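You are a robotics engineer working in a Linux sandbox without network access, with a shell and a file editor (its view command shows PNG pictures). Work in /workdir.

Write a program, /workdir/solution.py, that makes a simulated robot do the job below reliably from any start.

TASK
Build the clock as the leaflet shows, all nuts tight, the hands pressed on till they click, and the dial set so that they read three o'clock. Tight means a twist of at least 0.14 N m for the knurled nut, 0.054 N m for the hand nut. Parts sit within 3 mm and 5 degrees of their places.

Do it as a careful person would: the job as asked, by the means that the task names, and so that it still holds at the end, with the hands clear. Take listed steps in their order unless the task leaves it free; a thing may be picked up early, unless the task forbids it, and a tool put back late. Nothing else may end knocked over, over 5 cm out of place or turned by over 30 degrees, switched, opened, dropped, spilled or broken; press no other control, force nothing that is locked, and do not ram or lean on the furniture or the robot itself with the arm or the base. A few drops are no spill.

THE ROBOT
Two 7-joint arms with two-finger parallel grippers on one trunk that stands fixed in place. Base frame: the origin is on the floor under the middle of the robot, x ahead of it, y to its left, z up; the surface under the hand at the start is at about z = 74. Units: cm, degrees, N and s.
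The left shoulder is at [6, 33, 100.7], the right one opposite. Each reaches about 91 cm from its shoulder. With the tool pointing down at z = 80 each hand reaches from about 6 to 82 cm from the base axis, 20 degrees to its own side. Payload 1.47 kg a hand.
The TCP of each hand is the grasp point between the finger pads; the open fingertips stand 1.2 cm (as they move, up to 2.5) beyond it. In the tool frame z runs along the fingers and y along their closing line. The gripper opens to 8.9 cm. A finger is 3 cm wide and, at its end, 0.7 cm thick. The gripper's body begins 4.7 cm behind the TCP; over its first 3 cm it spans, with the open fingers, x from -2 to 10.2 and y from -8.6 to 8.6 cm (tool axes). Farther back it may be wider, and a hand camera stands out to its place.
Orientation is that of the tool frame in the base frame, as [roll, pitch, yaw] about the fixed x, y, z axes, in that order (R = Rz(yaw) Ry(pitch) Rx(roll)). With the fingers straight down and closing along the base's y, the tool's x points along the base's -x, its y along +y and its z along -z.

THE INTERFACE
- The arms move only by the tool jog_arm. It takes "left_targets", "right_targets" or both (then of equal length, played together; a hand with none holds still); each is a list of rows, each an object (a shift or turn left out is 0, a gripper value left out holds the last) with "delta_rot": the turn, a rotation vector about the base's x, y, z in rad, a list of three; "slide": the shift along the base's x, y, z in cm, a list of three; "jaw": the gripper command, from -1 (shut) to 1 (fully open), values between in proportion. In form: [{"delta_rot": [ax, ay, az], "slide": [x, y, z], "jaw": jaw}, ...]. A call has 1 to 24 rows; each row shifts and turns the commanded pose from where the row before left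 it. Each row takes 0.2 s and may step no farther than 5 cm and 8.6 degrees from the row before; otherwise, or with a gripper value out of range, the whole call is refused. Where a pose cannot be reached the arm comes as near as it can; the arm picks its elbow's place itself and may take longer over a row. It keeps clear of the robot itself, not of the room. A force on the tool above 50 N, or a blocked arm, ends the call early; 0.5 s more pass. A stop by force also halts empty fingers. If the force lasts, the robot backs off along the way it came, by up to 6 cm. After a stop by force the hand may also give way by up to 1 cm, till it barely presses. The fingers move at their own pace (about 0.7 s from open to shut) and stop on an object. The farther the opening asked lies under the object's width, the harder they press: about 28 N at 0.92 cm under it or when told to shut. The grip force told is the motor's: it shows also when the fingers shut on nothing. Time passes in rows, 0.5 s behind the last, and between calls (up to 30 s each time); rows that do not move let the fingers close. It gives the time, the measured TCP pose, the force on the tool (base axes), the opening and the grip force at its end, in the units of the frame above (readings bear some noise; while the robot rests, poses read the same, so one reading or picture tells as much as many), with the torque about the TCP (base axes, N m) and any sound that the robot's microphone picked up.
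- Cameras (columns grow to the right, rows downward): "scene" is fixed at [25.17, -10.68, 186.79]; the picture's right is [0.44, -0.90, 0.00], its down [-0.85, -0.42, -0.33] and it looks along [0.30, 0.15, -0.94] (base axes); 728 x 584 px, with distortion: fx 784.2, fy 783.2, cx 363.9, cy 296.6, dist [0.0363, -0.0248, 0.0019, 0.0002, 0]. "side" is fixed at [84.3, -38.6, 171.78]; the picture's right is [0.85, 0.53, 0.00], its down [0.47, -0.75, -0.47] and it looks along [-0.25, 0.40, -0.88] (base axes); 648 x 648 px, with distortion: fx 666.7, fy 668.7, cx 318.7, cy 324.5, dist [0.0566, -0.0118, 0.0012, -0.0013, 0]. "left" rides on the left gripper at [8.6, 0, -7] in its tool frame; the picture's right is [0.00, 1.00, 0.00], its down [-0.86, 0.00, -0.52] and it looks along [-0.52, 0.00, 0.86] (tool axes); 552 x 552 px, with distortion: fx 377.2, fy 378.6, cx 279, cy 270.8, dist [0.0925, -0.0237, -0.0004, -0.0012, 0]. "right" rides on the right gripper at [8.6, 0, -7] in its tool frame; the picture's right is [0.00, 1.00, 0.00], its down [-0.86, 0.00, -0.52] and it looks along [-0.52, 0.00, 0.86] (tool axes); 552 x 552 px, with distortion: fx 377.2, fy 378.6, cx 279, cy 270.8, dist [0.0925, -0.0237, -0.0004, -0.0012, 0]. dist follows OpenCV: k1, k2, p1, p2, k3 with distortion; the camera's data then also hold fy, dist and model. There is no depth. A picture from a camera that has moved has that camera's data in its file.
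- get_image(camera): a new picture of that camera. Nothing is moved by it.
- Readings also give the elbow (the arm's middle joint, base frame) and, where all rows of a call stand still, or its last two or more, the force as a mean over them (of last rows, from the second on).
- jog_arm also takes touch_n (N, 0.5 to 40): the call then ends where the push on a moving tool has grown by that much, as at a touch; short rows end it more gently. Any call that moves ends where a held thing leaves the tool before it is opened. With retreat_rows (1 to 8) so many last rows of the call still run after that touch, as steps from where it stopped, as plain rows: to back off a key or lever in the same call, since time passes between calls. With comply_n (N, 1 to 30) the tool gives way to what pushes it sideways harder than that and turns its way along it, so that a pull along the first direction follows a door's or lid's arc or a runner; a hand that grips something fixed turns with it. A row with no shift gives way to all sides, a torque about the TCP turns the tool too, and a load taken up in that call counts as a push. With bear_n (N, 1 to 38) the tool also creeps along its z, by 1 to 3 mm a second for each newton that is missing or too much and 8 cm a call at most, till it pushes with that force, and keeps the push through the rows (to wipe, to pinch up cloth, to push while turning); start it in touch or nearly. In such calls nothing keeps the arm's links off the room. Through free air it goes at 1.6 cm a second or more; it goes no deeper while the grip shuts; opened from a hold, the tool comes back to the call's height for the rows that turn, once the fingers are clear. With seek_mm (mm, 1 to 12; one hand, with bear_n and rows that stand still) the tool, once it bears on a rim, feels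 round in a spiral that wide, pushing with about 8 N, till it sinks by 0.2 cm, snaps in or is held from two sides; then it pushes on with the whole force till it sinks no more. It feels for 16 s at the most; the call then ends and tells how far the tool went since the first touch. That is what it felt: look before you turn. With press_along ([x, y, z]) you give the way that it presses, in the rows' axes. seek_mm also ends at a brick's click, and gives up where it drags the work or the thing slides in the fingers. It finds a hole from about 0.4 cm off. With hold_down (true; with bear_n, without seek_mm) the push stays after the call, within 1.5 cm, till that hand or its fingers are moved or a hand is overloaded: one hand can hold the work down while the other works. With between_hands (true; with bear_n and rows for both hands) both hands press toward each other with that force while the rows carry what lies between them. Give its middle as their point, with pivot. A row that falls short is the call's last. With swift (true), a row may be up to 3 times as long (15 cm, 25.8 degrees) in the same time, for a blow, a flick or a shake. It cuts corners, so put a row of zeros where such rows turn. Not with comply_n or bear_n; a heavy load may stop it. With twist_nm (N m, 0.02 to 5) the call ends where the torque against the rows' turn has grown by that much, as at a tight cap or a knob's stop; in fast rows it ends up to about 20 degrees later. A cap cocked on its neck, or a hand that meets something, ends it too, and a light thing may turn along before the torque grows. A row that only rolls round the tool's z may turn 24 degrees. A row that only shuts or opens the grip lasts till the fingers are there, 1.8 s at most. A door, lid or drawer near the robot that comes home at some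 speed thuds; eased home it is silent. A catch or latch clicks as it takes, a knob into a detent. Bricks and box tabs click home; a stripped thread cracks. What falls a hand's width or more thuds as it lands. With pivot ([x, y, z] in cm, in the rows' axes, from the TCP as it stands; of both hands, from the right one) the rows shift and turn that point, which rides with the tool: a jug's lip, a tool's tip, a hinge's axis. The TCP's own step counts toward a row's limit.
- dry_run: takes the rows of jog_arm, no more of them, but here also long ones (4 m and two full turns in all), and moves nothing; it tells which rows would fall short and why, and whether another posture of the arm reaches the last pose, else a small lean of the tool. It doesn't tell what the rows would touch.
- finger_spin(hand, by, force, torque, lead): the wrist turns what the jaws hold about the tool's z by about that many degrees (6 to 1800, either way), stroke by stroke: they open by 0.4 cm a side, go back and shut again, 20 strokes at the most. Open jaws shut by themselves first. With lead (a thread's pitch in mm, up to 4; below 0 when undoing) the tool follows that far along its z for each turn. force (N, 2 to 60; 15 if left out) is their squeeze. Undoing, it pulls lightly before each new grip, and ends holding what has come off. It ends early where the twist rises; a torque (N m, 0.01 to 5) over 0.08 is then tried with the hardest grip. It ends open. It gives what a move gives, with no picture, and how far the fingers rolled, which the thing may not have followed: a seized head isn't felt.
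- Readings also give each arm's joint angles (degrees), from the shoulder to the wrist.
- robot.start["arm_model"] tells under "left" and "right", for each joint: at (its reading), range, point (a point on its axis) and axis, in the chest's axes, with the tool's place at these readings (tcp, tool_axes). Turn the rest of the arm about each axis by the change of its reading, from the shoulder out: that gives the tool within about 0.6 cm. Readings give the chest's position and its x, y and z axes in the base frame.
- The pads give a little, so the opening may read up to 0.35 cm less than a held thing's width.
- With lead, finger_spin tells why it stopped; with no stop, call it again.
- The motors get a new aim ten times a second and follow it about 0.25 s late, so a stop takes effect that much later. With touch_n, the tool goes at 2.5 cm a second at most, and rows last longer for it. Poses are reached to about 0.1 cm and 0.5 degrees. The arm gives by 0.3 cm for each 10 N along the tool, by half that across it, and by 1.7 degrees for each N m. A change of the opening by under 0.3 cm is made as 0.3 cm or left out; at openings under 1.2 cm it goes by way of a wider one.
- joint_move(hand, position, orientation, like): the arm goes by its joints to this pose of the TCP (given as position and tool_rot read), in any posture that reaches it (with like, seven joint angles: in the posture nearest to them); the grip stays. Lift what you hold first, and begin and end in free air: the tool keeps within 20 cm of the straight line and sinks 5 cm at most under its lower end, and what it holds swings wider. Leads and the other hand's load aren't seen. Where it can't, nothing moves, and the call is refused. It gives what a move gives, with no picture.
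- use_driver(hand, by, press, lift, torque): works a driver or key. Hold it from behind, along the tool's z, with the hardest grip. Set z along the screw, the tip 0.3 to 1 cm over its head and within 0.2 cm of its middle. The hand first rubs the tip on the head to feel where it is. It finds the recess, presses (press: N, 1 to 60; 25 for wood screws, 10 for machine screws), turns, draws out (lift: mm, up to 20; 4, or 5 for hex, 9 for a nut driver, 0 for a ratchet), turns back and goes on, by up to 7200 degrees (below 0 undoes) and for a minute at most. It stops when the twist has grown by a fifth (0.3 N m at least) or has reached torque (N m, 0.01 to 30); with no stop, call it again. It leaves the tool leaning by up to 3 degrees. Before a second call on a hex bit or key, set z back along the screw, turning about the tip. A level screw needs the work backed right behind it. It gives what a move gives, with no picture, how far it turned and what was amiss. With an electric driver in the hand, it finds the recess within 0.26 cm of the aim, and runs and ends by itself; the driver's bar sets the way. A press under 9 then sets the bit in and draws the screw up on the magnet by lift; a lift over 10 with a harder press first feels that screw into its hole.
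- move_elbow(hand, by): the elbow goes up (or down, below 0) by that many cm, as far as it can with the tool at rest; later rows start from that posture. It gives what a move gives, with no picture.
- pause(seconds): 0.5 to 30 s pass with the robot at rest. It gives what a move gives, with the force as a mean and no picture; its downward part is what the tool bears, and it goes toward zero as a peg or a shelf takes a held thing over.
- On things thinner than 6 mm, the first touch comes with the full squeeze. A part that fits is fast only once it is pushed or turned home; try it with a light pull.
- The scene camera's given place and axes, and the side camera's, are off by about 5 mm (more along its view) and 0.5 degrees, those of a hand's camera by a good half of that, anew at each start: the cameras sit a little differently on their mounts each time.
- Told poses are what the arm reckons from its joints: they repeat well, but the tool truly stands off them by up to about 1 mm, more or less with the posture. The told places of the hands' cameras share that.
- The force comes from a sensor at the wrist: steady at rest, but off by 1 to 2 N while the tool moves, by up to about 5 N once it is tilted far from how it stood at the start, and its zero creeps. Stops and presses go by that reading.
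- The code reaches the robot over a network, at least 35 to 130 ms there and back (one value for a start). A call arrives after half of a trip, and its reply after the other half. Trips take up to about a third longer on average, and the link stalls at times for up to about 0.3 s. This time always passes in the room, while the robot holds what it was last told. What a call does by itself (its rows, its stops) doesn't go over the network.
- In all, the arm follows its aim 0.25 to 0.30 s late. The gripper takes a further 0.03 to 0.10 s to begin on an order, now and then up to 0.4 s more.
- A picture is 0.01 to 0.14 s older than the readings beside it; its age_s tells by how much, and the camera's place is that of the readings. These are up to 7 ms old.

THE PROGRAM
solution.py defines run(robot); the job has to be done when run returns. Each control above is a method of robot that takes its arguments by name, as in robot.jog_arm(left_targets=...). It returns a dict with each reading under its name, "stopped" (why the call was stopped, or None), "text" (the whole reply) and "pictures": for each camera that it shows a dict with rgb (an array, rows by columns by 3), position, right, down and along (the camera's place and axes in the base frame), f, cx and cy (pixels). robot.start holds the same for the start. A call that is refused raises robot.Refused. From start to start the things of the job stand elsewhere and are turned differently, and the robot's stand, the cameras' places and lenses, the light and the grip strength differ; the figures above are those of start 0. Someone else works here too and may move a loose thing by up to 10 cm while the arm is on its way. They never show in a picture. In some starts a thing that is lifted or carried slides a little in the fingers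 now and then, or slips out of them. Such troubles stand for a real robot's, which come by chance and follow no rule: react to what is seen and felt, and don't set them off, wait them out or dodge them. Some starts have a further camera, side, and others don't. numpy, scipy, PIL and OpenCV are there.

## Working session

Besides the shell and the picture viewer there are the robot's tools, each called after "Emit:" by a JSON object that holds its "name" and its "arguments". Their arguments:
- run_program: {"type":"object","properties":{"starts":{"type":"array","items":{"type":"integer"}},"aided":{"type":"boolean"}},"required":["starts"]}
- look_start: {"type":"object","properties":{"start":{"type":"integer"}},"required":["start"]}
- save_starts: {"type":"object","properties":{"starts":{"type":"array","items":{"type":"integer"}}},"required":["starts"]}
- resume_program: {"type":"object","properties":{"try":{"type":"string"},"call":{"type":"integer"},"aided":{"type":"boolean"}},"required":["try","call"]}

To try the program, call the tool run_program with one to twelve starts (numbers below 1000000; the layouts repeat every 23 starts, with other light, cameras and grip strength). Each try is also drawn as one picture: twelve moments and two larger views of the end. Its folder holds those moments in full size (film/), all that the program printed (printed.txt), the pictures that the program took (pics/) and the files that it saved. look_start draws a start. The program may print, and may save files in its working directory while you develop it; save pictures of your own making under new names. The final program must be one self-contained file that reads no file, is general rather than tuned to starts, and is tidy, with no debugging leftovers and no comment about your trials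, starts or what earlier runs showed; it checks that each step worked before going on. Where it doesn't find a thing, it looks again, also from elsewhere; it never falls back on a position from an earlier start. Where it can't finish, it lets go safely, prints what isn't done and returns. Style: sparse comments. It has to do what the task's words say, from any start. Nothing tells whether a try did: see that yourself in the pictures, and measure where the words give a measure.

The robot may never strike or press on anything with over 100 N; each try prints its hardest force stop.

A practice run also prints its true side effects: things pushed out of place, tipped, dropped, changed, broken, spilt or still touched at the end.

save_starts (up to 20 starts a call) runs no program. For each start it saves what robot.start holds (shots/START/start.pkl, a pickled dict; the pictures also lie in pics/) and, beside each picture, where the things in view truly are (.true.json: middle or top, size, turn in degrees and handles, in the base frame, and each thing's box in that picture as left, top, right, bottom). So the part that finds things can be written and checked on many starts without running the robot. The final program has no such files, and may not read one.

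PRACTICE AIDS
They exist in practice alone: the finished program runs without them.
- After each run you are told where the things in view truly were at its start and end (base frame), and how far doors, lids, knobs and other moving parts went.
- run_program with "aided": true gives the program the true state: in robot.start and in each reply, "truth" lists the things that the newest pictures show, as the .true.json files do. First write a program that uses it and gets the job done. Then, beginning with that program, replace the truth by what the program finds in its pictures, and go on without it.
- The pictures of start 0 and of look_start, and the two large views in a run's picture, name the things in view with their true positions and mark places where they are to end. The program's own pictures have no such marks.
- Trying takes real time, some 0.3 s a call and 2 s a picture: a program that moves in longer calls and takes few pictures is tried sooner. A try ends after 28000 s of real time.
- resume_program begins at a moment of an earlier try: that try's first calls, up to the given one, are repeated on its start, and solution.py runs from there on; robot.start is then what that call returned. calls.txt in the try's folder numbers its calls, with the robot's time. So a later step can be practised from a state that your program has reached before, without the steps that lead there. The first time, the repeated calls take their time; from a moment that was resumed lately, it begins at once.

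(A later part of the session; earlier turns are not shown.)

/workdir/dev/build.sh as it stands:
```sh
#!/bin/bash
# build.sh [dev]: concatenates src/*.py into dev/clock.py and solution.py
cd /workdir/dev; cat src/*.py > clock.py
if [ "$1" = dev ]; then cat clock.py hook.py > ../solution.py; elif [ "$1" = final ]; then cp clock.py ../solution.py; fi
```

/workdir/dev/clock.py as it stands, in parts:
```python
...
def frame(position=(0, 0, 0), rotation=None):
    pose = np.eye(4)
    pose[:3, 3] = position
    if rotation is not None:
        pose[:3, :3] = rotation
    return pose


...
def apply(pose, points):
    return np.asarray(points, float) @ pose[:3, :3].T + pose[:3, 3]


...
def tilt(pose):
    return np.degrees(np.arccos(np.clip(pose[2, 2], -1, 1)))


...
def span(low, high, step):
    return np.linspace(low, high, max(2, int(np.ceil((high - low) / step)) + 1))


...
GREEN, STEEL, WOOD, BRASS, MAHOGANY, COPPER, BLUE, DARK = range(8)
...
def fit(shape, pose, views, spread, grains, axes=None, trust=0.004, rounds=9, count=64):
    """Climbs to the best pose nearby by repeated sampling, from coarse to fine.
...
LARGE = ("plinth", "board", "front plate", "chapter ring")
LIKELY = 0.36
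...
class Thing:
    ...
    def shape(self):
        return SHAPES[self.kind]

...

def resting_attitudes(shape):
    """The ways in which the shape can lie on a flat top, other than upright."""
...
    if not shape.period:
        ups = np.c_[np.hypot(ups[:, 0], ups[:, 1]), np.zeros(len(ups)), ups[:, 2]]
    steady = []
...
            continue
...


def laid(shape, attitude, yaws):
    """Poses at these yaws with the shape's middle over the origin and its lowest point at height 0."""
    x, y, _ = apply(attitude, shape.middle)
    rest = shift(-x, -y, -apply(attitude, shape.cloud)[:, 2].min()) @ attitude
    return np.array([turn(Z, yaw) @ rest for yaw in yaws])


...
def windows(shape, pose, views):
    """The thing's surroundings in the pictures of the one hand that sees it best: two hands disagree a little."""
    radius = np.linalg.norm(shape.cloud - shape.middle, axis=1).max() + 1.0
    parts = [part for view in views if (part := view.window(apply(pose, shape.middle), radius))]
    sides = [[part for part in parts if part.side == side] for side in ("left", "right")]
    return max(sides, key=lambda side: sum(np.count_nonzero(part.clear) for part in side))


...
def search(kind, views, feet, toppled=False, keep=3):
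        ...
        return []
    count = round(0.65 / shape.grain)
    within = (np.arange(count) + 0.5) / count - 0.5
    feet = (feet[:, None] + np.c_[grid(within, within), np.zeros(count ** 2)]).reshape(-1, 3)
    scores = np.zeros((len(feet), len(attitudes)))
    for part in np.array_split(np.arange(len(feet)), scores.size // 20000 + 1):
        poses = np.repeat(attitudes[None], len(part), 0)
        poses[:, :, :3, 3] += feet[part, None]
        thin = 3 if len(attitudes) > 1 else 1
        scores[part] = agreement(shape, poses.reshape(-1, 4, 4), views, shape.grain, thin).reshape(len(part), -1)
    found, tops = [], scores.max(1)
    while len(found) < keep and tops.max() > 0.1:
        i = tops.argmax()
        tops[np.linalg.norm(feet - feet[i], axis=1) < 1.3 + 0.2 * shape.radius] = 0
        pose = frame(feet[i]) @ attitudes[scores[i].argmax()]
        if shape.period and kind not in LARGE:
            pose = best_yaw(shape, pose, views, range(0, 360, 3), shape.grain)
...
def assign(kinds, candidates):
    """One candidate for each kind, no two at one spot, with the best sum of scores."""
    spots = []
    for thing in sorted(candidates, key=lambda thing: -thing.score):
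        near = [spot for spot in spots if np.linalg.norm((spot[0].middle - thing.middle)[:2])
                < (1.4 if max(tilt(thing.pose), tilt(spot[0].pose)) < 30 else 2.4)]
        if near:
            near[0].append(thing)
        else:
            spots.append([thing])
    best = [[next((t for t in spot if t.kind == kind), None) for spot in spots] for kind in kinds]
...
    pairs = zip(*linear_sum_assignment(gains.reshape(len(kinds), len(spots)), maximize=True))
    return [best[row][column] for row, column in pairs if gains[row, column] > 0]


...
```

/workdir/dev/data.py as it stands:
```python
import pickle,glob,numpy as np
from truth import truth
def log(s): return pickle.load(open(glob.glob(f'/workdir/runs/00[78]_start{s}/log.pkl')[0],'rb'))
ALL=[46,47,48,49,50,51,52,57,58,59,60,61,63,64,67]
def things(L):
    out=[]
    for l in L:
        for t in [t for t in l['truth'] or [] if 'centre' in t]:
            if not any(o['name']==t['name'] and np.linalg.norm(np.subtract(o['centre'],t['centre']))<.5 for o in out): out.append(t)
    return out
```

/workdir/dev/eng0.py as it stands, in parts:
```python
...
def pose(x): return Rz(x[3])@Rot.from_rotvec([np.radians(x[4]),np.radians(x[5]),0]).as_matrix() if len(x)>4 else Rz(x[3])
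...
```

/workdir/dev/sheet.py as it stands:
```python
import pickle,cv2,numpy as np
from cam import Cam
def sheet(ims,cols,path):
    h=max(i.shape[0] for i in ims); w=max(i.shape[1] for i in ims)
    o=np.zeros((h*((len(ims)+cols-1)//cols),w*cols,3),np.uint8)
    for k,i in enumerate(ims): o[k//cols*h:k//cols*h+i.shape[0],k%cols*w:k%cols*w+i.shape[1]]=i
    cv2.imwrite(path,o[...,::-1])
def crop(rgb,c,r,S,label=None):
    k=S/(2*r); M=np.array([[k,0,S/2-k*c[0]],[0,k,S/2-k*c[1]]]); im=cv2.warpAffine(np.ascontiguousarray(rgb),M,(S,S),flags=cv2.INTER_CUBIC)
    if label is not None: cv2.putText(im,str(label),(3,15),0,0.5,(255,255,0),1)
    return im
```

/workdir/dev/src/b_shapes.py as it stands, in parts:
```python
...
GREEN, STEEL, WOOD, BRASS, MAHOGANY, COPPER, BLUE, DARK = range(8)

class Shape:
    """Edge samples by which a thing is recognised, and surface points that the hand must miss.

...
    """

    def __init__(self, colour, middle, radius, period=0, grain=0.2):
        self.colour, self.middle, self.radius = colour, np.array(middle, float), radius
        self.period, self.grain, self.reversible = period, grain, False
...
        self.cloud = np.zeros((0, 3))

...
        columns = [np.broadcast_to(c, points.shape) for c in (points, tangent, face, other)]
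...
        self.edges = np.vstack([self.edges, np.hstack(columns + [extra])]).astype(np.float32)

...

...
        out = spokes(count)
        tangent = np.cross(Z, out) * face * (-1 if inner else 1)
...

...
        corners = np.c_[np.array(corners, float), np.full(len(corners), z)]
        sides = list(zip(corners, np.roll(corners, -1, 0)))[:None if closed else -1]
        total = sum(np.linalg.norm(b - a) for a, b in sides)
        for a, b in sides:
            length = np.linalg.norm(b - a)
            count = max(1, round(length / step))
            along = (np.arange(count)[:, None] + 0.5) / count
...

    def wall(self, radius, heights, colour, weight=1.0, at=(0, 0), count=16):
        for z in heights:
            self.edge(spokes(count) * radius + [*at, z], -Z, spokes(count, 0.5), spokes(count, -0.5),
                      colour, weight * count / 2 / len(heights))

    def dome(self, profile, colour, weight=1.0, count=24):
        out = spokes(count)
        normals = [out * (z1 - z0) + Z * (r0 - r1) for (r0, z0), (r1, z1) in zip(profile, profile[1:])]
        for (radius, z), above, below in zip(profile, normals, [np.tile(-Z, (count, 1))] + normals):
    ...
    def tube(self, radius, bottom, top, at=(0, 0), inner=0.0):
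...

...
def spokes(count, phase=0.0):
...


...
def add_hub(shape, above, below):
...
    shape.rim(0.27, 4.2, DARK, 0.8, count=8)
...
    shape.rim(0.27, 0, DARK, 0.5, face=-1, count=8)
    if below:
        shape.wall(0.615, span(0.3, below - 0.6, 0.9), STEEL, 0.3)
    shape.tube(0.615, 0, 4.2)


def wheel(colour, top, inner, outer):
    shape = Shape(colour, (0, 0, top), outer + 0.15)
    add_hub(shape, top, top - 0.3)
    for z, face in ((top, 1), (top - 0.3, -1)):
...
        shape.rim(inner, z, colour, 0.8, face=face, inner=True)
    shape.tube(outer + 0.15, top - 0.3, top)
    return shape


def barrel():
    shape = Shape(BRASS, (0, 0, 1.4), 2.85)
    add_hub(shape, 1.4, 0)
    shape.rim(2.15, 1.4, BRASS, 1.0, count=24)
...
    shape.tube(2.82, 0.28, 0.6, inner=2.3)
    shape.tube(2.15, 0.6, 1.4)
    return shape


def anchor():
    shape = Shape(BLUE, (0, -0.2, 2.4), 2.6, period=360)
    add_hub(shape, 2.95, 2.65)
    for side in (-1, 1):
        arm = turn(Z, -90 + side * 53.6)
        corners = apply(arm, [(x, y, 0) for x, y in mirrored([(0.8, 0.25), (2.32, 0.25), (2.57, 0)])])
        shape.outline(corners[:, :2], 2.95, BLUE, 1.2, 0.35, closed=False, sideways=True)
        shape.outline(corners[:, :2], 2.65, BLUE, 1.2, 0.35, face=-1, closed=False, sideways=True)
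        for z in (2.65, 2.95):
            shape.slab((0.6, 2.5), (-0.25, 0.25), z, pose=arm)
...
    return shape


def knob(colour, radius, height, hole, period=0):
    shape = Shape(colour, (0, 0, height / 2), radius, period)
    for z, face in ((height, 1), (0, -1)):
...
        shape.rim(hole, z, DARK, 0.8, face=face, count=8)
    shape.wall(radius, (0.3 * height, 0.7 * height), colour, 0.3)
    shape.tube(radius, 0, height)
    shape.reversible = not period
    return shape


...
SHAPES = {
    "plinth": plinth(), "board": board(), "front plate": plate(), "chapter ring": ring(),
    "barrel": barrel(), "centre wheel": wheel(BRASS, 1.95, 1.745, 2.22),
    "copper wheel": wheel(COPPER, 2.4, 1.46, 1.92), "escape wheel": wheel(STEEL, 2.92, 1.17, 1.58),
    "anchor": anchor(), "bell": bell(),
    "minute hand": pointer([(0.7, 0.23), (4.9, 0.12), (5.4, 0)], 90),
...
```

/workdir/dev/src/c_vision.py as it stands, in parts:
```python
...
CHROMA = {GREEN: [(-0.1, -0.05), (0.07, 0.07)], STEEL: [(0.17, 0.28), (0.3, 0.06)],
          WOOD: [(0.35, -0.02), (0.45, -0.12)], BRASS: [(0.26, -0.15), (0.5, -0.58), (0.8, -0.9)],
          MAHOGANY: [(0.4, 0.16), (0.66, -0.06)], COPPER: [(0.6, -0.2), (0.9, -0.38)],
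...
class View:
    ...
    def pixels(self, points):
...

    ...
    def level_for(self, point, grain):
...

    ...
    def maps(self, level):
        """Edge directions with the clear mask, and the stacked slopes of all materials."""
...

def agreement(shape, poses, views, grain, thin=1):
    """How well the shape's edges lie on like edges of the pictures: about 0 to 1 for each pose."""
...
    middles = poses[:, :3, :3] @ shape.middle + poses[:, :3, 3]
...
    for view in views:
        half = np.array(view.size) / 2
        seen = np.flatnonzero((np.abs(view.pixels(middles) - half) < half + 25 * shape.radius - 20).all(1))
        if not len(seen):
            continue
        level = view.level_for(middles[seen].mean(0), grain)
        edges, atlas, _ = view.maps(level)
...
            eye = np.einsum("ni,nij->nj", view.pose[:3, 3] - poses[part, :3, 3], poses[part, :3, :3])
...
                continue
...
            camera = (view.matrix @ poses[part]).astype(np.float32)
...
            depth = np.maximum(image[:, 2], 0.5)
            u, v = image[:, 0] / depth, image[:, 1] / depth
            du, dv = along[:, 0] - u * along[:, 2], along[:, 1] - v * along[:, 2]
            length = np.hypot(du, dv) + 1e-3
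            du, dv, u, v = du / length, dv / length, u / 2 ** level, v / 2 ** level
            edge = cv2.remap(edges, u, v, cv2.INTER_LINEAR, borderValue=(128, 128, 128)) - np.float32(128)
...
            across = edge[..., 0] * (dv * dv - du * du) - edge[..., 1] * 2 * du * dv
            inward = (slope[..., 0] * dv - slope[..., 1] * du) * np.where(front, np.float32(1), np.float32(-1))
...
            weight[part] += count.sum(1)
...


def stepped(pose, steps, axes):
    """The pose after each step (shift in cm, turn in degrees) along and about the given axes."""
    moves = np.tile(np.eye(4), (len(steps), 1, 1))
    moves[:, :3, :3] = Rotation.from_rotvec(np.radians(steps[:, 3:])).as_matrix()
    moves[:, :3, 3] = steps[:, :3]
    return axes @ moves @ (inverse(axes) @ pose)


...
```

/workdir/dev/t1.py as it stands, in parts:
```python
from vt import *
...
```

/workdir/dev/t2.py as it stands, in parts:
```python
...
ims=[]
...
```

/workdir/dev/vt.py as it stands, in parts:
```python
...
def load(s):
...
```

View /workdir/view/a.png

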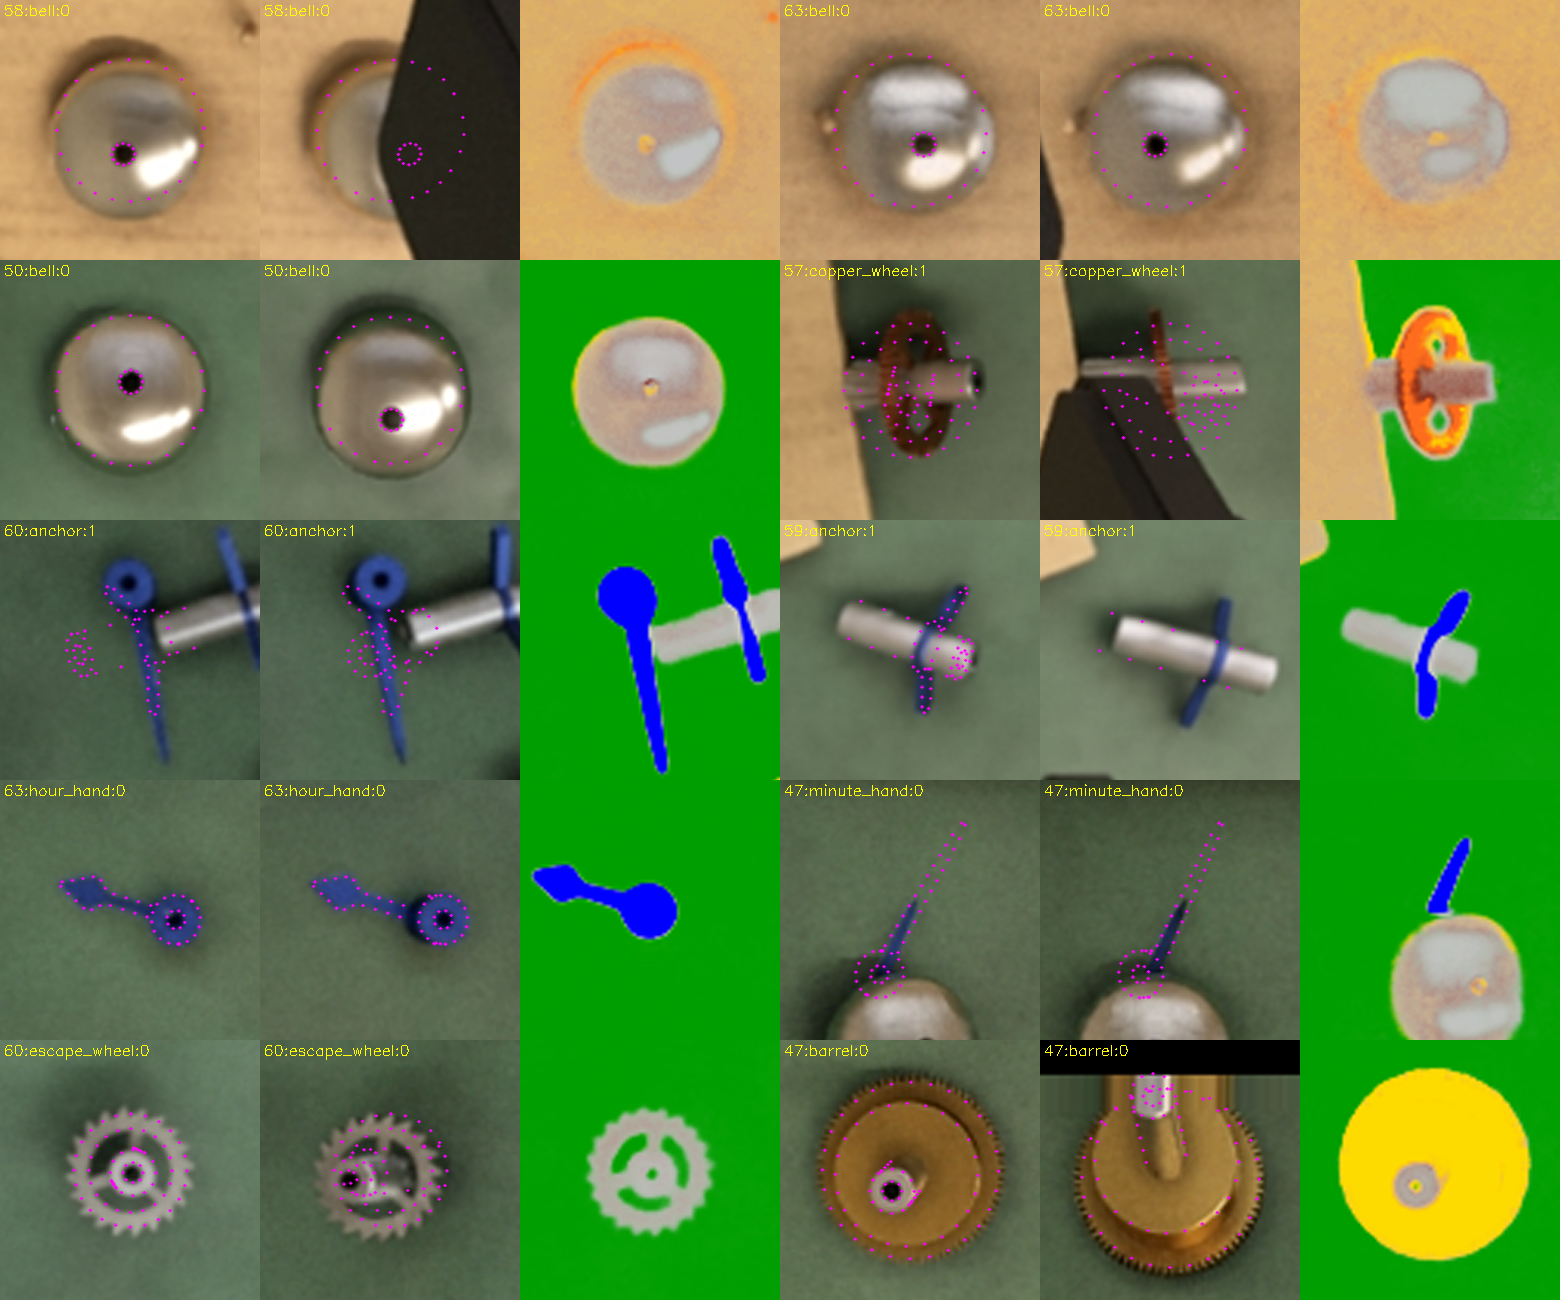

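```bash
cd /workdir/dev && export OMP_NUM_THREADS=1 && python - <<'E'
p='/workdir/dev/src/b_shapes.py'; s=open(p).read()
a=s.index("class Shape:"); b=s.index("    def wall(")
s=s[:a]+'''class Shape:
    """Edge samples by which a thing is recognised, and surface points that the hand must miss.

    An edge shows when just one of its two faces is turned to the camera. A toothed edge
    is judged by its colours alone.
    """

    def __init__(self, colour, middle, radius, period=0, grain=0.2):
        self.colour, self.middle, self.radius = colour, np.array(middle, float), radius
        self.period, self.grain, self.reversible = period, grain, False
        self.edges = np.zeros((0, 15), np.float32)
        self.cloud = np.zeros((0, 3))

    def edge(self, points, tangent, face, other, colour, weight, toothed=False):
        columns = [np.broadcast_to(c, points.shape) for c in (points, tangent, face, other)]
        extra = np.tile([colour, weight / len(points), 0.1 if toothed else 0.5], (len(points), 1))
        self.edges = np.vstack([self.edges, np.hstack(columns + [extra])]).astype(np.float32)

    def border(self, points, tangent, face, colour, weight, toothed=False, sideways=False):
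        """The edge of a flat face; with sideways, also as it shows when the face is seen edge on."""
        self.edge(points, tangent, Z * face, 0, colour, weight, toothed)
        if sideways:
            side = np.cross(tangent, Z * face)
            self.edge(points, tangent, Z * face, 0.55 * side + 0.83 * Z * face, colour, weight, toothed)

    def rim(self, radius, z, colour, weight=1.0, at=(0, 0), face=1, inner=False, count=20, **manner):
        out = spokes(count)
        tangent = np.cross(Z, out) * face * (-1 if inner else 1)
        self.border(out * radius + [*at, z], tangent, face, colour, weight, **manner)

    def outline(self, corners, z, colour, weight=1.0, step=0.5, face=1, closed=True, **manner):
        corners = np.c_[np.array(corners, float), np.full(len(corners), z)]
        sides = list(zip(corners, np.roll(corners, -1, 0)))[:None if closed else -1]
        total = sum(np.linalg.norm(b - a) for a, b in sides)
        for a, b in sides:
            length = np.linalg.norm(b - a)
            count = max(1, round(length / step))
            along = (np.arange(count)[:, None] + 0.5) / count
            self.border(a + along * (b - a), (b - a) / length * face, face, colour, weight * length / total, **manner)

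'''+s[b:]
s=s.replace("shape.rim(0.615, 4.2, STEEL, 0.8, count=12)","shape.rim(0.615, 4.2, STEEL, 0.8, count=12, sideways=True)")
s=s.replace("shape.rim(0.615, 0, STEEL, 0.4, face=-1, count=12)","shape.rim(0.615, 0, STEEL, 0.6, face=-1, count=12, sideways=True)")
s=s.replace('''    shape.wall(0.615, span(above + 0.3, 3.9, 0.7), STEEL, 0.8)
''','''    shape.wall(0.615, span(above + 0.3, 3.9, 0.7), STEEL, 0.8 if below else 0.3)
''')
s=s.replace("shape.rim(outer, z, colour, 1.2, face=face, count=24)","shape.rim(outer, z, colour, 1.2, face=face, count=24, toothed=True, sideways=True)")
s=s.replace("shape.rim(2.72, 0.58, BRASS, 1.2, count=28)","shape.rim(2.72, 0.58, BRASS, 1.2, count=28, toothed=True, sideways=True)")
s=s.replace("shape.rim(2.72, 0.28, BRASS, 1.2, face=-1, count=28)","shape.rim(2.72, 0.28, BRASS, 1.2, face=-1, count=28, toothed=True, sideways=True)")
s=s.replace("2.95, BLUE, 1.2, 0.35, closed=False)","2.95, BLUE, 1.2, 0.35, closed=False, sideways=True)")
s=s.replace("2.65, BLUE, 1.2, 0.35, face=-1, closed=False)","2.65, BLUE, 1.2, 0.35, face=-1, closed=False, sideways=True)")
s=s.replace("shape.rim(0.79, 2.95, BLUE, 0.4, count=12)","shape.rim(0.79, 2.95, BLUE, 0.4, count=12, sideways=True)")
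s=s.replace("shape.rim(0.79, 2.65, BLUE, 0.4, face=-1, count=12)","shape.rim(0.79, 2.65, BLUE, 0.4, face=-1, count=12, sideways=True)\n    shape.tube(0.79, 2.65, 2.95, inner=0.79)")
s=s.replace("shape.rim(radius, z, colour, 1.2, face=face, count=16)","shape.rim(radius, z, colour, 1.2, face=face, count=16, sideways=True)")
s=s.replace("Shape(BLUE, (0, -0.3, 2.8), 2.6, period=360)","Shape(BLUE, (0, -0.2, 2.4), 2.6, period=360)")
open(p,'w').write(s)

p='/workdir/dev/src/c_vision.py'; s=open(p).read()
a=s.index("def agreement("); b=s.index("def stepped(")
s=s[:a]+'''def agreement(shape, poses, views, grain, thin=1):
    """How well the shape's edges lie on like edges of the pictures: about 0 to 1 for each pose."""
    samples = shape.edges[::thin]
    faces, others = samples[:, 6:9].T, samples[:, 9:12].T
    middles = poses[:, :3, :3] @ shape.middle + poses[:, :3, 3]
    total, weight = np.zeros((2, len(poses)))
    for view in views:
        half = np.array(view.size) / 2
        seen = np.flatnonzero((np.abs(view.pixels(middles) - half) < half + 25 * shape.radius - 20).all(1))
        if not len(seen):
            continue
        level = view.level_for(middles[seen].mean(0), grain)
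        edges, atlas, _ = view.maps(level)
        for part in np.array_split(seen, len(seen) * len(samples) // 60000 + 1):
            eye = np.einsum("ni,nij->nj", view.pose[:3, 3] - poses[part, :3, 3], poses[part, :3, :3])
            front = eye.astype(np.float32) @ faces > (faces * samples[:, :3].T).sum(0)
            shows = front ^ (eye.astype(np.float32) @ others > (others * samples[:, :3].T).sum(0))
            used = shows.any(0)
            if not used.any():
                continue
            rows, front, shows = samples[used].T, front[:, used], shows[:, used]
            camera = (view.matrix @ poses[part]).astype(np.float32)
            image, along = camera[:, :, :3] @ rows[:3] + camera[:, :, 3:], camera[:, :, :3] @ rows[3:6]
            depth = np.maximum(image[:, 2], 0.5)
            u, v = image[:, 0] / depth, image[:, 1] / depth
            du, dv = along[:, 0] - u * along[:, 2], along[:, 1] - v * along[:, 2]
            length = np.hypot(du, dv) + 1e-3
            du, dv, u, v = du / length, dv / length, u / 2 ** level, v / 2 ** level
            edge = cv2.remap(edges, u, v, cv2.INTER_LINEAR, borderValue=(128, 128, 128)) - np.float32(128)
            slope = cv2.remap(atlas, u, v + rows[12] * len(edges), cv2.INTER_LINEAR) - np.float32(128)
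            across = edge[..., 0] * (dv * dv - du * du) - edge[..., 1] * 2 * du * dv
            inward = (slope[..., 0] * dv - slope[..., 1] * du) * np.where(front, np.float32(1), np.float32(-1))
            count = shows * (edge[..., 2] > 100) * rows[13] * np.minimum(1, length / view.lens[0, 0])
            total[part] += (count * (inward + rows[14] * (across - inward))).sum(1) / 127
            weight[part] += count.sum(1)
    return total / (weight + 0.25 / thin)


'''+s[b:]
open(p,'w').write(s)

p='/workdir/dev/src/d_find.py'; s=open(p).read()
a=s.index("def resting_attitudes("); b=s.index("def laid(")
s=s[:a]+'''def resting_attitudes(shape):
    """The ways in which the shape can lie on a flat top, other than upright."""
    ups = -ConvexHull(shape.cloud).equations[:, :3]
    if not shape.period:
        ups = np.c_[np.hypot(ups[:, 0], ups[:, 1]), np.zeros(len(ups)), ups[:, 2]]
    steady = []
    for up in ups[(np.abs(ups[:, 2]) if shape.reversible else ups[:, 2]) < 0.97]:
        if any(up @ other > np.cos(np.radians(25)) for other in steady):
            continue
        heights = (shape.cloud - shape.middle) @ up
        support = (shape.cloud - shape.middle - np.outer(heights, up))[heights < heights.min() + 0.04]
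        outward = spokes(24) @ Rotation.align_vectors([Z], [up])[0].as_matrix()
        if np.ptp(support, axis=0).max() > 0.8 and (support @ outward.T).max(0).min() > -0.2:
            steady.append(up)
    return [frame(rotation=Rotation.align_vectors([Z], [up])[0].as_matrix()) for up in steady]


'''+s[b:]
s=s.replace("thin = 3 if len(attitudes) > 1 else 1","thin = 3 if len(attitudes) > 1 else 1")
s=s.replace('''    gains = np.array([[max(0, t.score - LIKELY) if t else 0 for t in row] for row in best])''','''    gains = np.array([[max(0, t.score - LIKELY - 0.03 * (tilt(t.pose) > 30)) if t else 0 for t in row] for row in best])''')
open(p,'w').write(s)
E
./build.sh; sed -i "s/np.full(len(c),t\['foot_top_z'\]\[0\])/np.full(len(c),max(74,t['foot_top_z'][0]))/" t2.py; python - <<'E'
from clock import *
for k in SHAPES:
    if k not in LARGE[:2]: print(k,len(SHAPES[k].edges),[int(tilt(a)) for a in resting_attitudes(SHAPES[k])])
E
python t2.py 57:copper_wheel:1 60:anchor:1 59:anchor:1 59:copper_wheel:1 60:escape_wheel:0 47:barrel:0; (python t1.py 46 47 48 49 50 51 52  > o1.txt 2>&1 & python t1.py 57 58 59 60 63 64  > o2.txt 2>&1; wait); cat o1.txt o2.txt
```

```text
front plate 120 [129, 161, 129, 89, 89, 89, 89]
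chapter ring 96 [90, 89, 90, 90, 90, 90, 90, 89, 90, 180]
barrel 280 [121, 180]
centre wheel 296 [128, 43, 180]
copper wheel 296 [55, 129, 180]
escape wheel 280 [67, 130, 180]
anchor 272 [55, 86, 86, 86, 68, 146, 54, 130, 97, 145, 180]
bell 128 [180]
minute hand 164 [134, 90, 90, 90, 90, 90, 90, 180, 90]
hour hand 152 [136, 136, 90, 90, 90, 90, 90, 89, 180, 90]
knurled nut 112 [89]
hand nut 112 [89]
57:copper_wheel:1 [62.8, 11.6, 75.7] 64 [72.5, 78.9] [(array([62.86, 11.74, 75.62]), 0.29, 120)]
60:anchor:1 [76.6, 31.5, 75.1] 86 [73.8, 76.4] [(array([76.13, 34.  , 74.93]), 0.36, 126)]
59:anchor:1 [39.4, 9.2, 74.9] 68 [73.0, 76.8] [(array([39.57,  9.14, 75.43]), 0.46, 70)]
59:copper_wheel:1 [70.9, 10.0, 75.6] 59 [72.3, 78.8] [(array([71.11, 10.38, 75.81]), 0.43, 57)]
60:escape_wheel:0 [40.2, 8.3, 76.1] 0 [74.0, 78.2] [(array([40.36,  8.09, 76.92]), 0.49, 0)]
47:barrel:0 [64.6, 53.2, 76.1] 0 [74.0, 78.2] [(array([64.54, 53.12, 74.94]), 0.43, 4)]
46 21s 0.1s 2917 barrel s0.48 e0.5 y0 t6/0; escape w s0.50 e0.1 y0 t0/0; anchor s0.81 e0.8 y0 t0/0; bell s0.71 e0.2 y0 t5/0
47 14s 0.0s 1722 barrel s0.43 e0.5 y0 t4/0; centre w s0.50 e0.1 y0 t3/0; front pl s0.49 e0.2 y-1 t0/0; minute h s0.42 e49.4 y-81 t135/0
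48 7s 0.1s 2569 barrel s0.53 e0.1 y0 t0/0; centre w s0.52 e0.1 y0 t0/0; front pl s0.34 e0.2 y1 t15/17; bell s0.71 e0.2 y0 t6/0; knurled  s0.73 e1.0 y0 t0/0
49 9s 0.1s 2114 barrel s0.53 e0.2 y0 t0/0; centre w s0.59 e1.5 y0 t0/0; escape w s0.51 e0.3 y0 t0/0; bell s0.65 e0.5 y0 t0/0; knurled  s0.69 e21.4 y0 t0/7
50 8s 0.1s 1599 barrel s0.51 e0.1 y0 t16/15; centre w s0.52 e0.1 y0 t0/0; copper w s0.55 e0.1 y0 t0/0; escape w s0.53 e0.1 y0 t0/0; bell s0.65 e0.2 y0 t5/0; minute h s0.65 e0.4 y-3 t11/0; board s0.53 e0.2 y0 t0/0
51 16s 0.1s 2260 barrel s0.52 e0.3 y0 t2/0; centre w s0.44 e0.4 y0 t4/0; copper w s0.48 e0.3 y0 t2/0; anchor s0.66 e0.3 y-0 t1/0; bell s0.69 e0.2 y0 t4/0; knurled  s0.72 e0.3 y0 t3/0; hour han s0.78 e0.3 y0 t3/0; knurled  s0.74 e1.2 y0 t5/0; board s0.39 e0.0 y-1 t0/0
52 20s 0.0s 3095 barrel s0.47 e0.4 y0 t2/0; centre w s0.45 e0.3 y0 t3/0; copper w s0.67 e0.3 y0 t1/0; front pl s0.50 e0.1 y-1 t5/6; bell s0.74 e0.4 y0 t3/0; knurled  s0.75 e0.3 y0 t3/0; board s0.47 e0.2 y0 t0/0
57 21s 0.1s 1733 barrel s0.50 e0.4 y0 t7/0; centre w s0.52 e0.2 y0 t4/0; copper wheel MISSING; escape w s0.44 e0.2 y0 t0/0; front pl s0.51 e0.2 y0 t6/7; bell s0.63 e0.3 y0 t8/0; knurled  s0.64 e0.3 y0 t0/0; hand nut s0.81 e0.4 y0 t3/0; knurled  s0.66 e0.3 y0 t5/0
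58 21s 0.0s 2283 barrel s0.47 e26.2 y0 t8/0; centre w s0.47 e26.4 y0 t5/0; escape w s0.51 e0.1 y0 t0/0; bell s0.47 e0.3 y0 t9/0; knurled  s0.68 e0.3 y0 t14/0
59 34s 0.0s 2565 barrel s0.45 e34.3 y0 t6/20; centre wheel MISSING; copper w s0.43 e0.3 y0 t58/59; escape w s0.42 e0.3 y0 t0/0; anchor s0.46 e0.3 y0 t70/68; front pl s0.52 e0.2 y-0 t13/13; bell s0.65 e0.5 y0 t0/0; minute h s0.61 e0.3 y0 t0/0; knurled  s0.49 e0.3 y0 t14/13
60 25s 0.0s 2399 barrel s0.45 e0.3 y0 t3/0; centre w s0.52 e0.3 y0 t0/0; copper w s0.71 e0.7 y0 t0/0; escape w s0.49 e0.3 y0 t0/0; anchor s0.41 e0.8 y-102 t89/86; front pl s0.43 e0.2 y0 t10/10; hour han s0.72 e0.3 y0 t0/0; minute h s0.61 e0.3 y0 t0/0
63 20s 0.0s 3059 barrel s0.47 e0.3 y0 t4/0; centre w s0.46 e0.4 y0 t5/0; escape w s0.52 e1.0 y0 t0/0; anchor s0.54 e0.2 y-0 t0/0; front pl s0.45 e0.2 y1 t6/5; bell s0.48 e0.3 y0 t0/0; board s0.62 e0.3 y0 t0/0
64 17s 0.1s 2507 barrel s0.53 e0.1 y0 t0/0; centre w s0.46 e0.1 y0 t0/0; front pl s0.55 e0.2 y-0 t8/9; chapter  s0.77 e0.3 y0 t0/0; bell s0.54 e0.1 y0 t7/2; knurled  s0.76 e0.3 y0 t0/0; knurled  s0.69 e39.1 y0 t0/9
```

View /workdir/view/a.png

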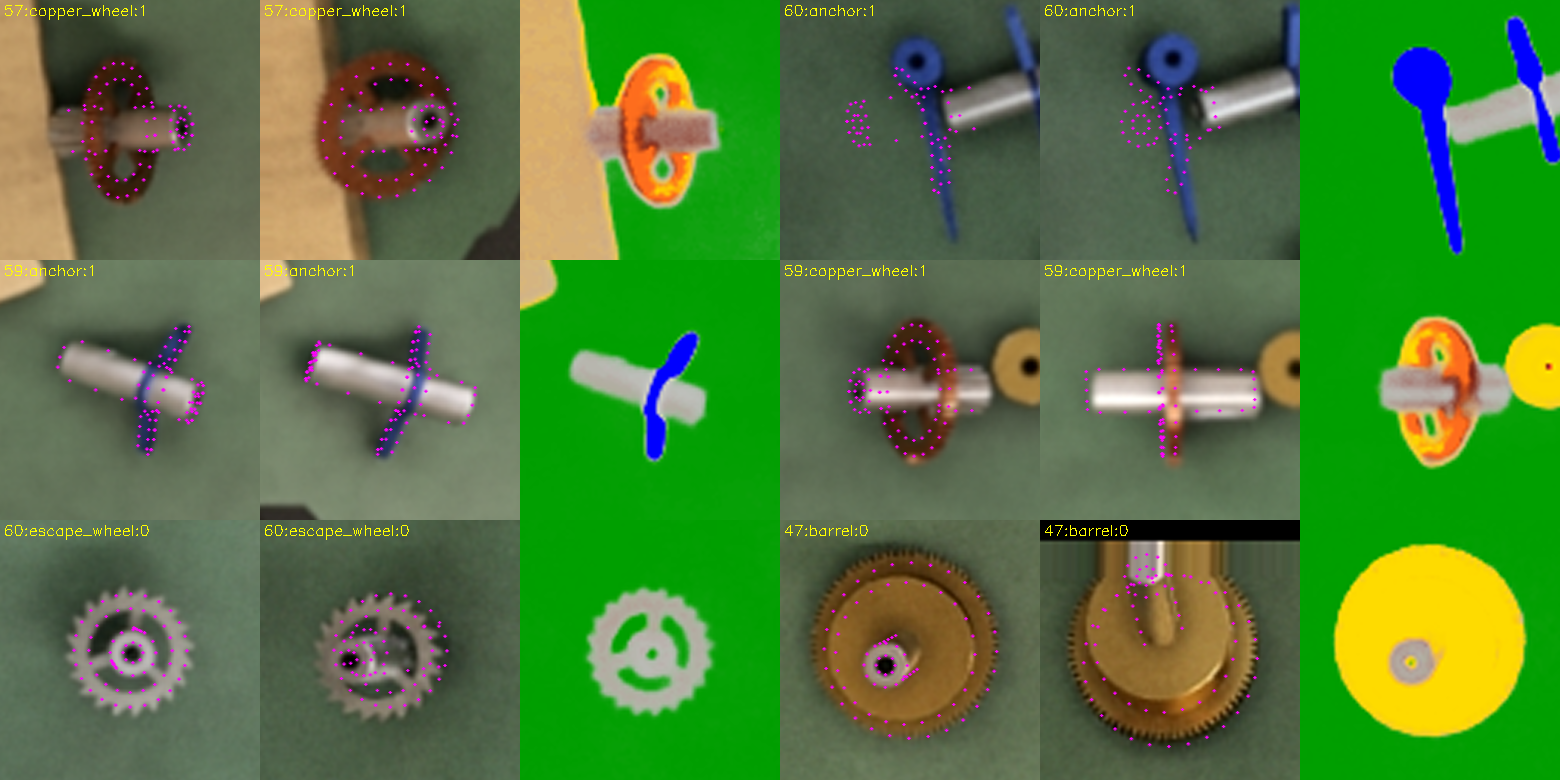

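```bash
cd /workdir/dev && export OMP_NUM_THREADS=1 && cat > t4.py <<'E'
from vt import *
from copy import copy
import collections
R=collections.defaultdict(list)
OFF=np.arange(-.2,.21,.05)
def probe(E,P,v,mix):
    sh=copy(SHAPES['bell']); sh.edges=E.copy(); sh.edges[:,14]=mix; sh.edges[:,13]=100/len(E); sh.middle=np.zeros(3); sh.radius=20
    return sh
def rimprofile(r,z,col,inner,P,W,grain,at=(0,0)):
    out=[]
    for mix in (0,1):
        o=[]
        for d in OFF:
            sh=Shape(col,(0,0,z),20); sh.rim(r+d,z,col,100,inner=inner,count=32,at=at); sh.edges[:,14]=mix
            o.append(agreement(sh,P[None],W,grain)[0])
        out.append(o)
    return out
RIMS={'barrel':[(2.72,.58,BRASS,0),(2.15,1.4,BRASS,0),(.615,4.2,STEEL,0),(.27,4.2,DARK,0)],
'centre wheel':[(2.22,1.95,BRASS,0),(1.745,1.95,BRASS,1),(.615,4.2,STEEL,0)],'copper wheel':[(1.92,2.4,COPPER,0),(1.46,2.4,COPPER,1),(.615,4.2,STEEL,0)],
'escape wheel':[(1.58,2.92,STEEL,0),(1.17,2.92,STEEL,1),(.615,4.2,STEEL,0)],'knurled nut':[(1.07,1.2,BRASS,0),(.32,1.2,DARK,0)],'hand nut':[(.83,1.08,STEEL,0),(.27,1.08,DARK,0)],
'bell':[(2.3,.2,STEEL,0),(.33,1.8,DARK,0)]}
for s in (46,47,48,49,50,51,52,57,58,60,63,64):
    L,T=load(s)
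    for l in L:
        v=l['v']
        for t in T:
            k=t['kind']
            if k in RIMS and t['tilt']==0:
                sh=SHAPES[k]; P=frame([*t['centre'][:2],t['foot_top_z'][0]]); W=windows(sh,P,[v])
                if W and np.abs(v.pixels(apply(P,sh.middle))-[276,230]).max()<170:
                    d=np.linalg.norm(v.pose[:3,3]-P[:3,3]); near=d<27
                    if d>50: continue
                    Q,sc=fit(sh,P,W,(.3,.3,0,0,0,0),(.2,.1))
                    if sc>.3:
                        for rim in RIMS[k]: R[k,rim,near].append(rimprofile(*rim,Q,W,.05 if near else .1))
        v.levels={}
np.set_printoptions(precision=0,suppress=True,linewidth=170)
for key in sorted(R):
    m=np.mean(R[key],0)*100; print('%-13s r%.2f %s n%-3d'%(key[0],key[1][0],'near' if key[2] else 'far ',len(R[key])),'col',m[0].round().astype(int),'dir',m[1].round().astype(int))
E
python t4.py
```

```text
barrel        r0.27 far  n17  col [ 79 100 107 108 104  91  66  30  -3] dir [21 53 80 92 85 62 32 12 14]
barrel        r0.27 near n2   col [ 26  39  88 106 103  78  36  13   1] dir [ 5 17 46 85 87 52 18  7  9]
barrel        r0.61 far  n17  col [20 36 56 73 79 70 50 28 12] dir [13 13 34 59 74 71 52 28 12]
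barrel        r0.61 near n2   col [-1  4 20 50 70 55 29 14  7] dir [ 7  9 28 65 82 63 32 13  7]
barrel        r2.15 far  n17  col [-2 -2 -2 -2 -2 -2  0  2  5] dir [ 7 17 37 60 74 73 57 38 29]
barrel        r2.15 near n2   col [-3 -1  1  3  6 11 14 14 10] dir [ 3  5 13 39 70 69 42 29 25]
barrel        r2.72 far  n17  col [ 2  5  8 12 19 31 48 67 82] dir [26 24 27 39 53 63 68 66 60]
barrel        r2.72 near n2   col [ 0  1  1  3  5 10 15 26 45] dir [28 24 16 13 19 16  8 13 27]
bell          r0.33 far  n22  col [78 92 98 98 93 82 62 39 20] dir [32 54 72 80 74 57 35 16  5]
bell          r0.33 near n27  col [22 43 78 96 95 73 35 12  6] dir [ 6 13 39 76 83 51 15  1 -3]
bell          r2.30 far  n22  col [25 28 30 30 28 24 19 14 10] dir [42 47 49 48 42 35 30 28 29]
bell          r2.30 near n27  col [10 13 19 25 22 14  7  3  3] dir [22 28 39 46 43 33 28 31 31]
centre wheel  r0.61 far  n25  col [ 8 19 32 48 61 65 57 41 25] dir [12 13 32 54 66 61 43 22  9]
centre wheel  r0.61 near n6   col [ 3  9 23 49 75 66 33 10  2] dir [ 2  4 23 56 81 60 18  3  3]
centre wheel  r1.75 far  n25  col [46 51 46 34 20 11  7  5  3] dir [ 0  7 24 45 58 60 48 30 17]
centre wheel  r1.75 near n6   col [10 30 53 58 35 13  8  6  3] dir [-5  1  5 20 57 61 26  5  2]
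centre wheel  r2.22 far  n25  col [ 2  8 14 20 27 35 46 59 70] dir [11 15 27 43 58 67 68 64 55]
centre wheel  r2.22 near n6   col [ 0  1  3  5  8 18 37 60 69] dir [  2   2   6  18  21   0 -12   5  20]
copper wheel  r0.61 far  n16  col [ 9 22 37 53 65 66 57 41 27] dir [14 14 35 63 80 76 53 26  8]
copper wheel  r0.61 near n3   col [ 6 14 31 53 59 40 17  5  1] dir [ 1  3 21 59 73 38  3 -2 -4]
copper wheel  r1.46 far  n16  col [25 37 49 57 59 55 46 33 18] dir [ 2 17 36 52 61 58 44 25 11]
copper wheel  r1.46 near n3   col [ 6 16 29 38 35 23  9  3  1] dir [-20 -16  -3  28  50  40  13   2   1]
copper wheel  r1.92 far  n16  col [ 1 20 39 58 71 76 71 57 40] dir [ 6 13 28 45 59 68 71 69 61]
copper wheel  r1.92 near n3   col [ 0  2  9 19 26 29 37 38 28] dir [ 1  4 12 24 24 16 15 23 27]
escape wheel  r0.61 far  n20  col [ 2  7 16 26 36 40 36 24 12] dir [11 12 30 49 56 47 30 14  8]
escape wheel  r0.61 near n5   col [ 2  8 18 32 39 31 17  6  0] dir [ 3  6 27 50 54 34 10 -1 -4]
escape wheel  r1.17 far  n20  col [14 33 47 50 42 28 14  5  0] dir [ 1 15 40 61 70 61 38 16  5]
escape wheel  r1.17 near n5   col [-6 -2 12 33 39 24 10  4  0] dir [-4 -5  0 27 57 38  9  2  1]
escape wheel  r1.58 far  n20  col [ 1  7 15 28 44 58 65 64 54] dir [ 5 10 19 27 28 26 23 20 19]
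escape wheel  r1.58 near n5   col [ 1  5 11 20 27 27 25 23 18] dir [ 1  3 11 14  3 -7 -7 -2  8]
hand nut      r0.27 far  n34  col [ 71  98 105 106 103  92  71  42  18] dir [24 55 80 92 87 68 41 18  5]
hand nut      r0.27 near n4   col [ 20  54  91 106 103  81  38   9   2] dir [ 4 21 56 91 91 55 17  2  0]
hand nut      r0.83 far  n34  col [ 8 19 40 64 83 89 79 58 35] dir [ 7 22 51 80 97 96 76 44 19]
hand nut      r0.83 near n4   col [-1  0  9 38 78 88 57 22  5] dir [ 1  3 17 58 94 88 45 12  3]
knurled nut   r0.32 far  n69  col [ 84  99 104 105 101  90  69  41  18] dir [30 56 81 93 89 69 40 17  5]
knurled nut   r0.32 near n16  col [ 29  57  90 106 104  78  32   8   1] dir [ 7 19 50 88 93 50 12  2  0]
knurled nut   r1.07 far  n69  col [ 8 11 16 24 38 57 74 80 74] dir [14 27 49 73 89 87 72 49 31]
knurled nut   r1.07 near n16  col [ 2  4  9 14 26 53 62 43 24] dir [ 2  5 17 48 83 80 47 20 10]
```

```bash
cd /workdir/dev && export OMP_NUM_THREADS=1 && python - <<'E'
p='/workdir/dev/src/b_shapes.py'; s=open(p).read()
s=s.replace('''    An edge shows when just one of its two faces is turned to the camera. A toothed edge
    is judged by its colours alone.
''','''    An edge shows when just one of its two faces is turned to the camera. It is judged by the
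    change of material across it and, with the share given as shading, by its direction.
''')
s=s.replace("colour, weight, toothed=False):\n        columns","colour, weight, shading=0.5):\n        columns")
s=s.replace("0.1 if toothed else 0.5","shading")
s=s.replace("toothed=False, sideways=False","shading=0.5, sideways=False").replace("weight, toothed)","weight, shading)")
s=s.replace("toothed=True","shading=0.2")
s=s.replace("shape.rim(2.15, 1.4, BRASS, 1.0, count=24)","shape.rim(2.17, 1.4, BRASS, 1.0, count=24, shading=1)")
s=s.replace("shape.rim(2.72, 0.58, BRASS, 1.2","shape.rim(2.74, 0.58, BRASS, 2.0").replace("shape.rim(2.72, 0.28, BRASS, 1.2","shape.rim(2.74, 0.28, BRASS, 2.0")
open(p,'w').write(s)
p='/workdir/dev/src/c_vision.py'; s=open(p).read()
s=s.replace("BRASS: [(0.26, -0.15), (0.5, -0.58), (0.8, -0.9)]","BRASS: [(0.48, -0.55), (0.8, -0.9)]")
open(p,'w').write(s)
E
./build.sh; sed -i 's/^for s in (46.*/for s in (46,47,49,50,51,57,58,60,63):/' t4.py; python t4.py | grep -v 'r0.27\|r0.3'
```

```text
barrel        r0.61 far  n12  col [18 34 53 70 79 73 54 32 15] dir [15 15 34 60 74 70 51 29 13]
barrel        r0.61 near n2   col [-2  2 17 48 71 58 30 12  5] dir [ 8  8 25 66 84 66 33 12  6]
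barrel        r2.15 far  n12  col [  3  -2  -9 -16 -19 -14  -3  11  23] dir [ 8 19 40 63 77 74 56 36 27]
barrel        r2.15 near n2   col [  5  14  13  -6 -22 -12   2  10  16] dir [ 3  3 11 40 74 72 41 27 24]
barrel        r2.72 far  n12  col [23 39 55 69 76 72 60 43 26] dir [27 24 28 39 53 63 68 67 63]
barrel        r2.72 near n2   col [ 1 10 18 23 29 36 42 38 33] dir [28 23 12 12 19 15  6 13 29]
bell          r2.30 far  n20  col [24 27 28 28 26 23 19 15 11] dir [41 45 46 44 39 34 30 29 30]
bell          r2.30 near n21  col [10 13 19 25 25 17  8  4  2] dir [22 28 39 46 43 33 28 32 31]
centre wheel  r0.61 far  n19  col [ 8 18 31 45 58 62 55 41 25] dir [13 13 31 55 68 65 47 24 10]
centre wheel  r0.61 near n5   col [ 3 10 24 49 72 63 32 11  3] dir [ 4  6 25 58 81 56 16  3  2]
centre wheel  r1.75 far  n19  col [25 29 31 30 30 34 39 39 29] dir [ 0 12 29 48 59 59 45 26 13]
centre wheel  r1.75 near n5   col [ 3 15 33 33 16 20 32 26 14] dir [-6  1  8 23 58 59 22  4  1]
centre wheel  r2.22 far  n19  col [ 1 26 48 63 67 60 46 30 17] dir [ 8 14 27 44 59 68 70 65 56]
centre wheel  r2.22 near n5   col [ 1 10 16 21 30 41 44 35 20] dir [  2   2   6  19  21  -3 -11   7  22]
copper wheel  r0.61 far  n14  col [ 9 22 38 53 64 64 55 40 26] dir [13 14 35 62 78 74 53 27 10]
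copper wheel  r0.61 near n3   col [ 6 14 30 53 59 40 17  5  1] dir [ 1  3 21 58 73 38  3 -2 -4]
copper wheel  r1.46 far  n14  col [29 39 48 54 54 49 40 29 17] dir [ 2 16 34 50 59 57 43 25 11]
copper wheel  r1.46 near n3   col [ 6 16 29 37 35 22  9  3  1] dir [-20 -16  -3  28  50  40  13   2   1]
copper wheel  r1.92 far  n14  col [ 0 16 33 49 63 70 68 58 45] dir [ 6 12 26 43 58 67 71 69 62]
copper wheel  r1.92 near n3   col [ 0  2  9 19 26 29 36 38 28] dir [ 1  4 12 24 25 16 15 23 26]
escape wheel  r0.61 far  n13  col [ 2  8 17 28 39 43 38 26 11] dir [12 13 33 53 60 51 32 15  8]
escape wheel  r0.61 near n5   col [ 2  8 18 32 38 31 17  6  0] dir [ 3  6 27 50 53 33 10 -1 -4]
escape wheel  r1.17 far  n13  col [12 31 45 48 40 26 14  5  0] dir [ 0 13 38 61 70 63 40 17  5]
escape wheel  r1.17 near n5   col [-6 -1 12 33 38 23 10  3  0] dir [-4 -5  0 27 57 38  9  3  1]
escape wheel  r1.58 far  n13  col [ 1  6 14 26 40 54 62 61 52] dir [ 5  9 18 26 29 27 24 22 20]
escape wheel  r1.58 near n5   col [ 1  5 11 20 26 26 25 22 18] dir [ 1  3 11 14  3 -7 -7 -2  8]
hand nut      r0.83 far  n27  col [ 7 18 38 62 82 89 81 60 37] dir [ 7 23 51 80 97 96 77 46 20]
hand nut      r0.83 near n4   col [-1  0  9 38 78 88 57 22  5] dir [ 1  3 17 58 94 88 45 11  3]
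knurled nut   r1.07 far  n49  col [56 69 70 61 46 33 25 22 18] dir [13 28 50 74 87 84 69 50 35]
knurled nut   r1.07 near n10  col [ 9 26 48 50 26 12 11 11  9] dir [ 1  5 18 49 82 80 48 21 10]
```

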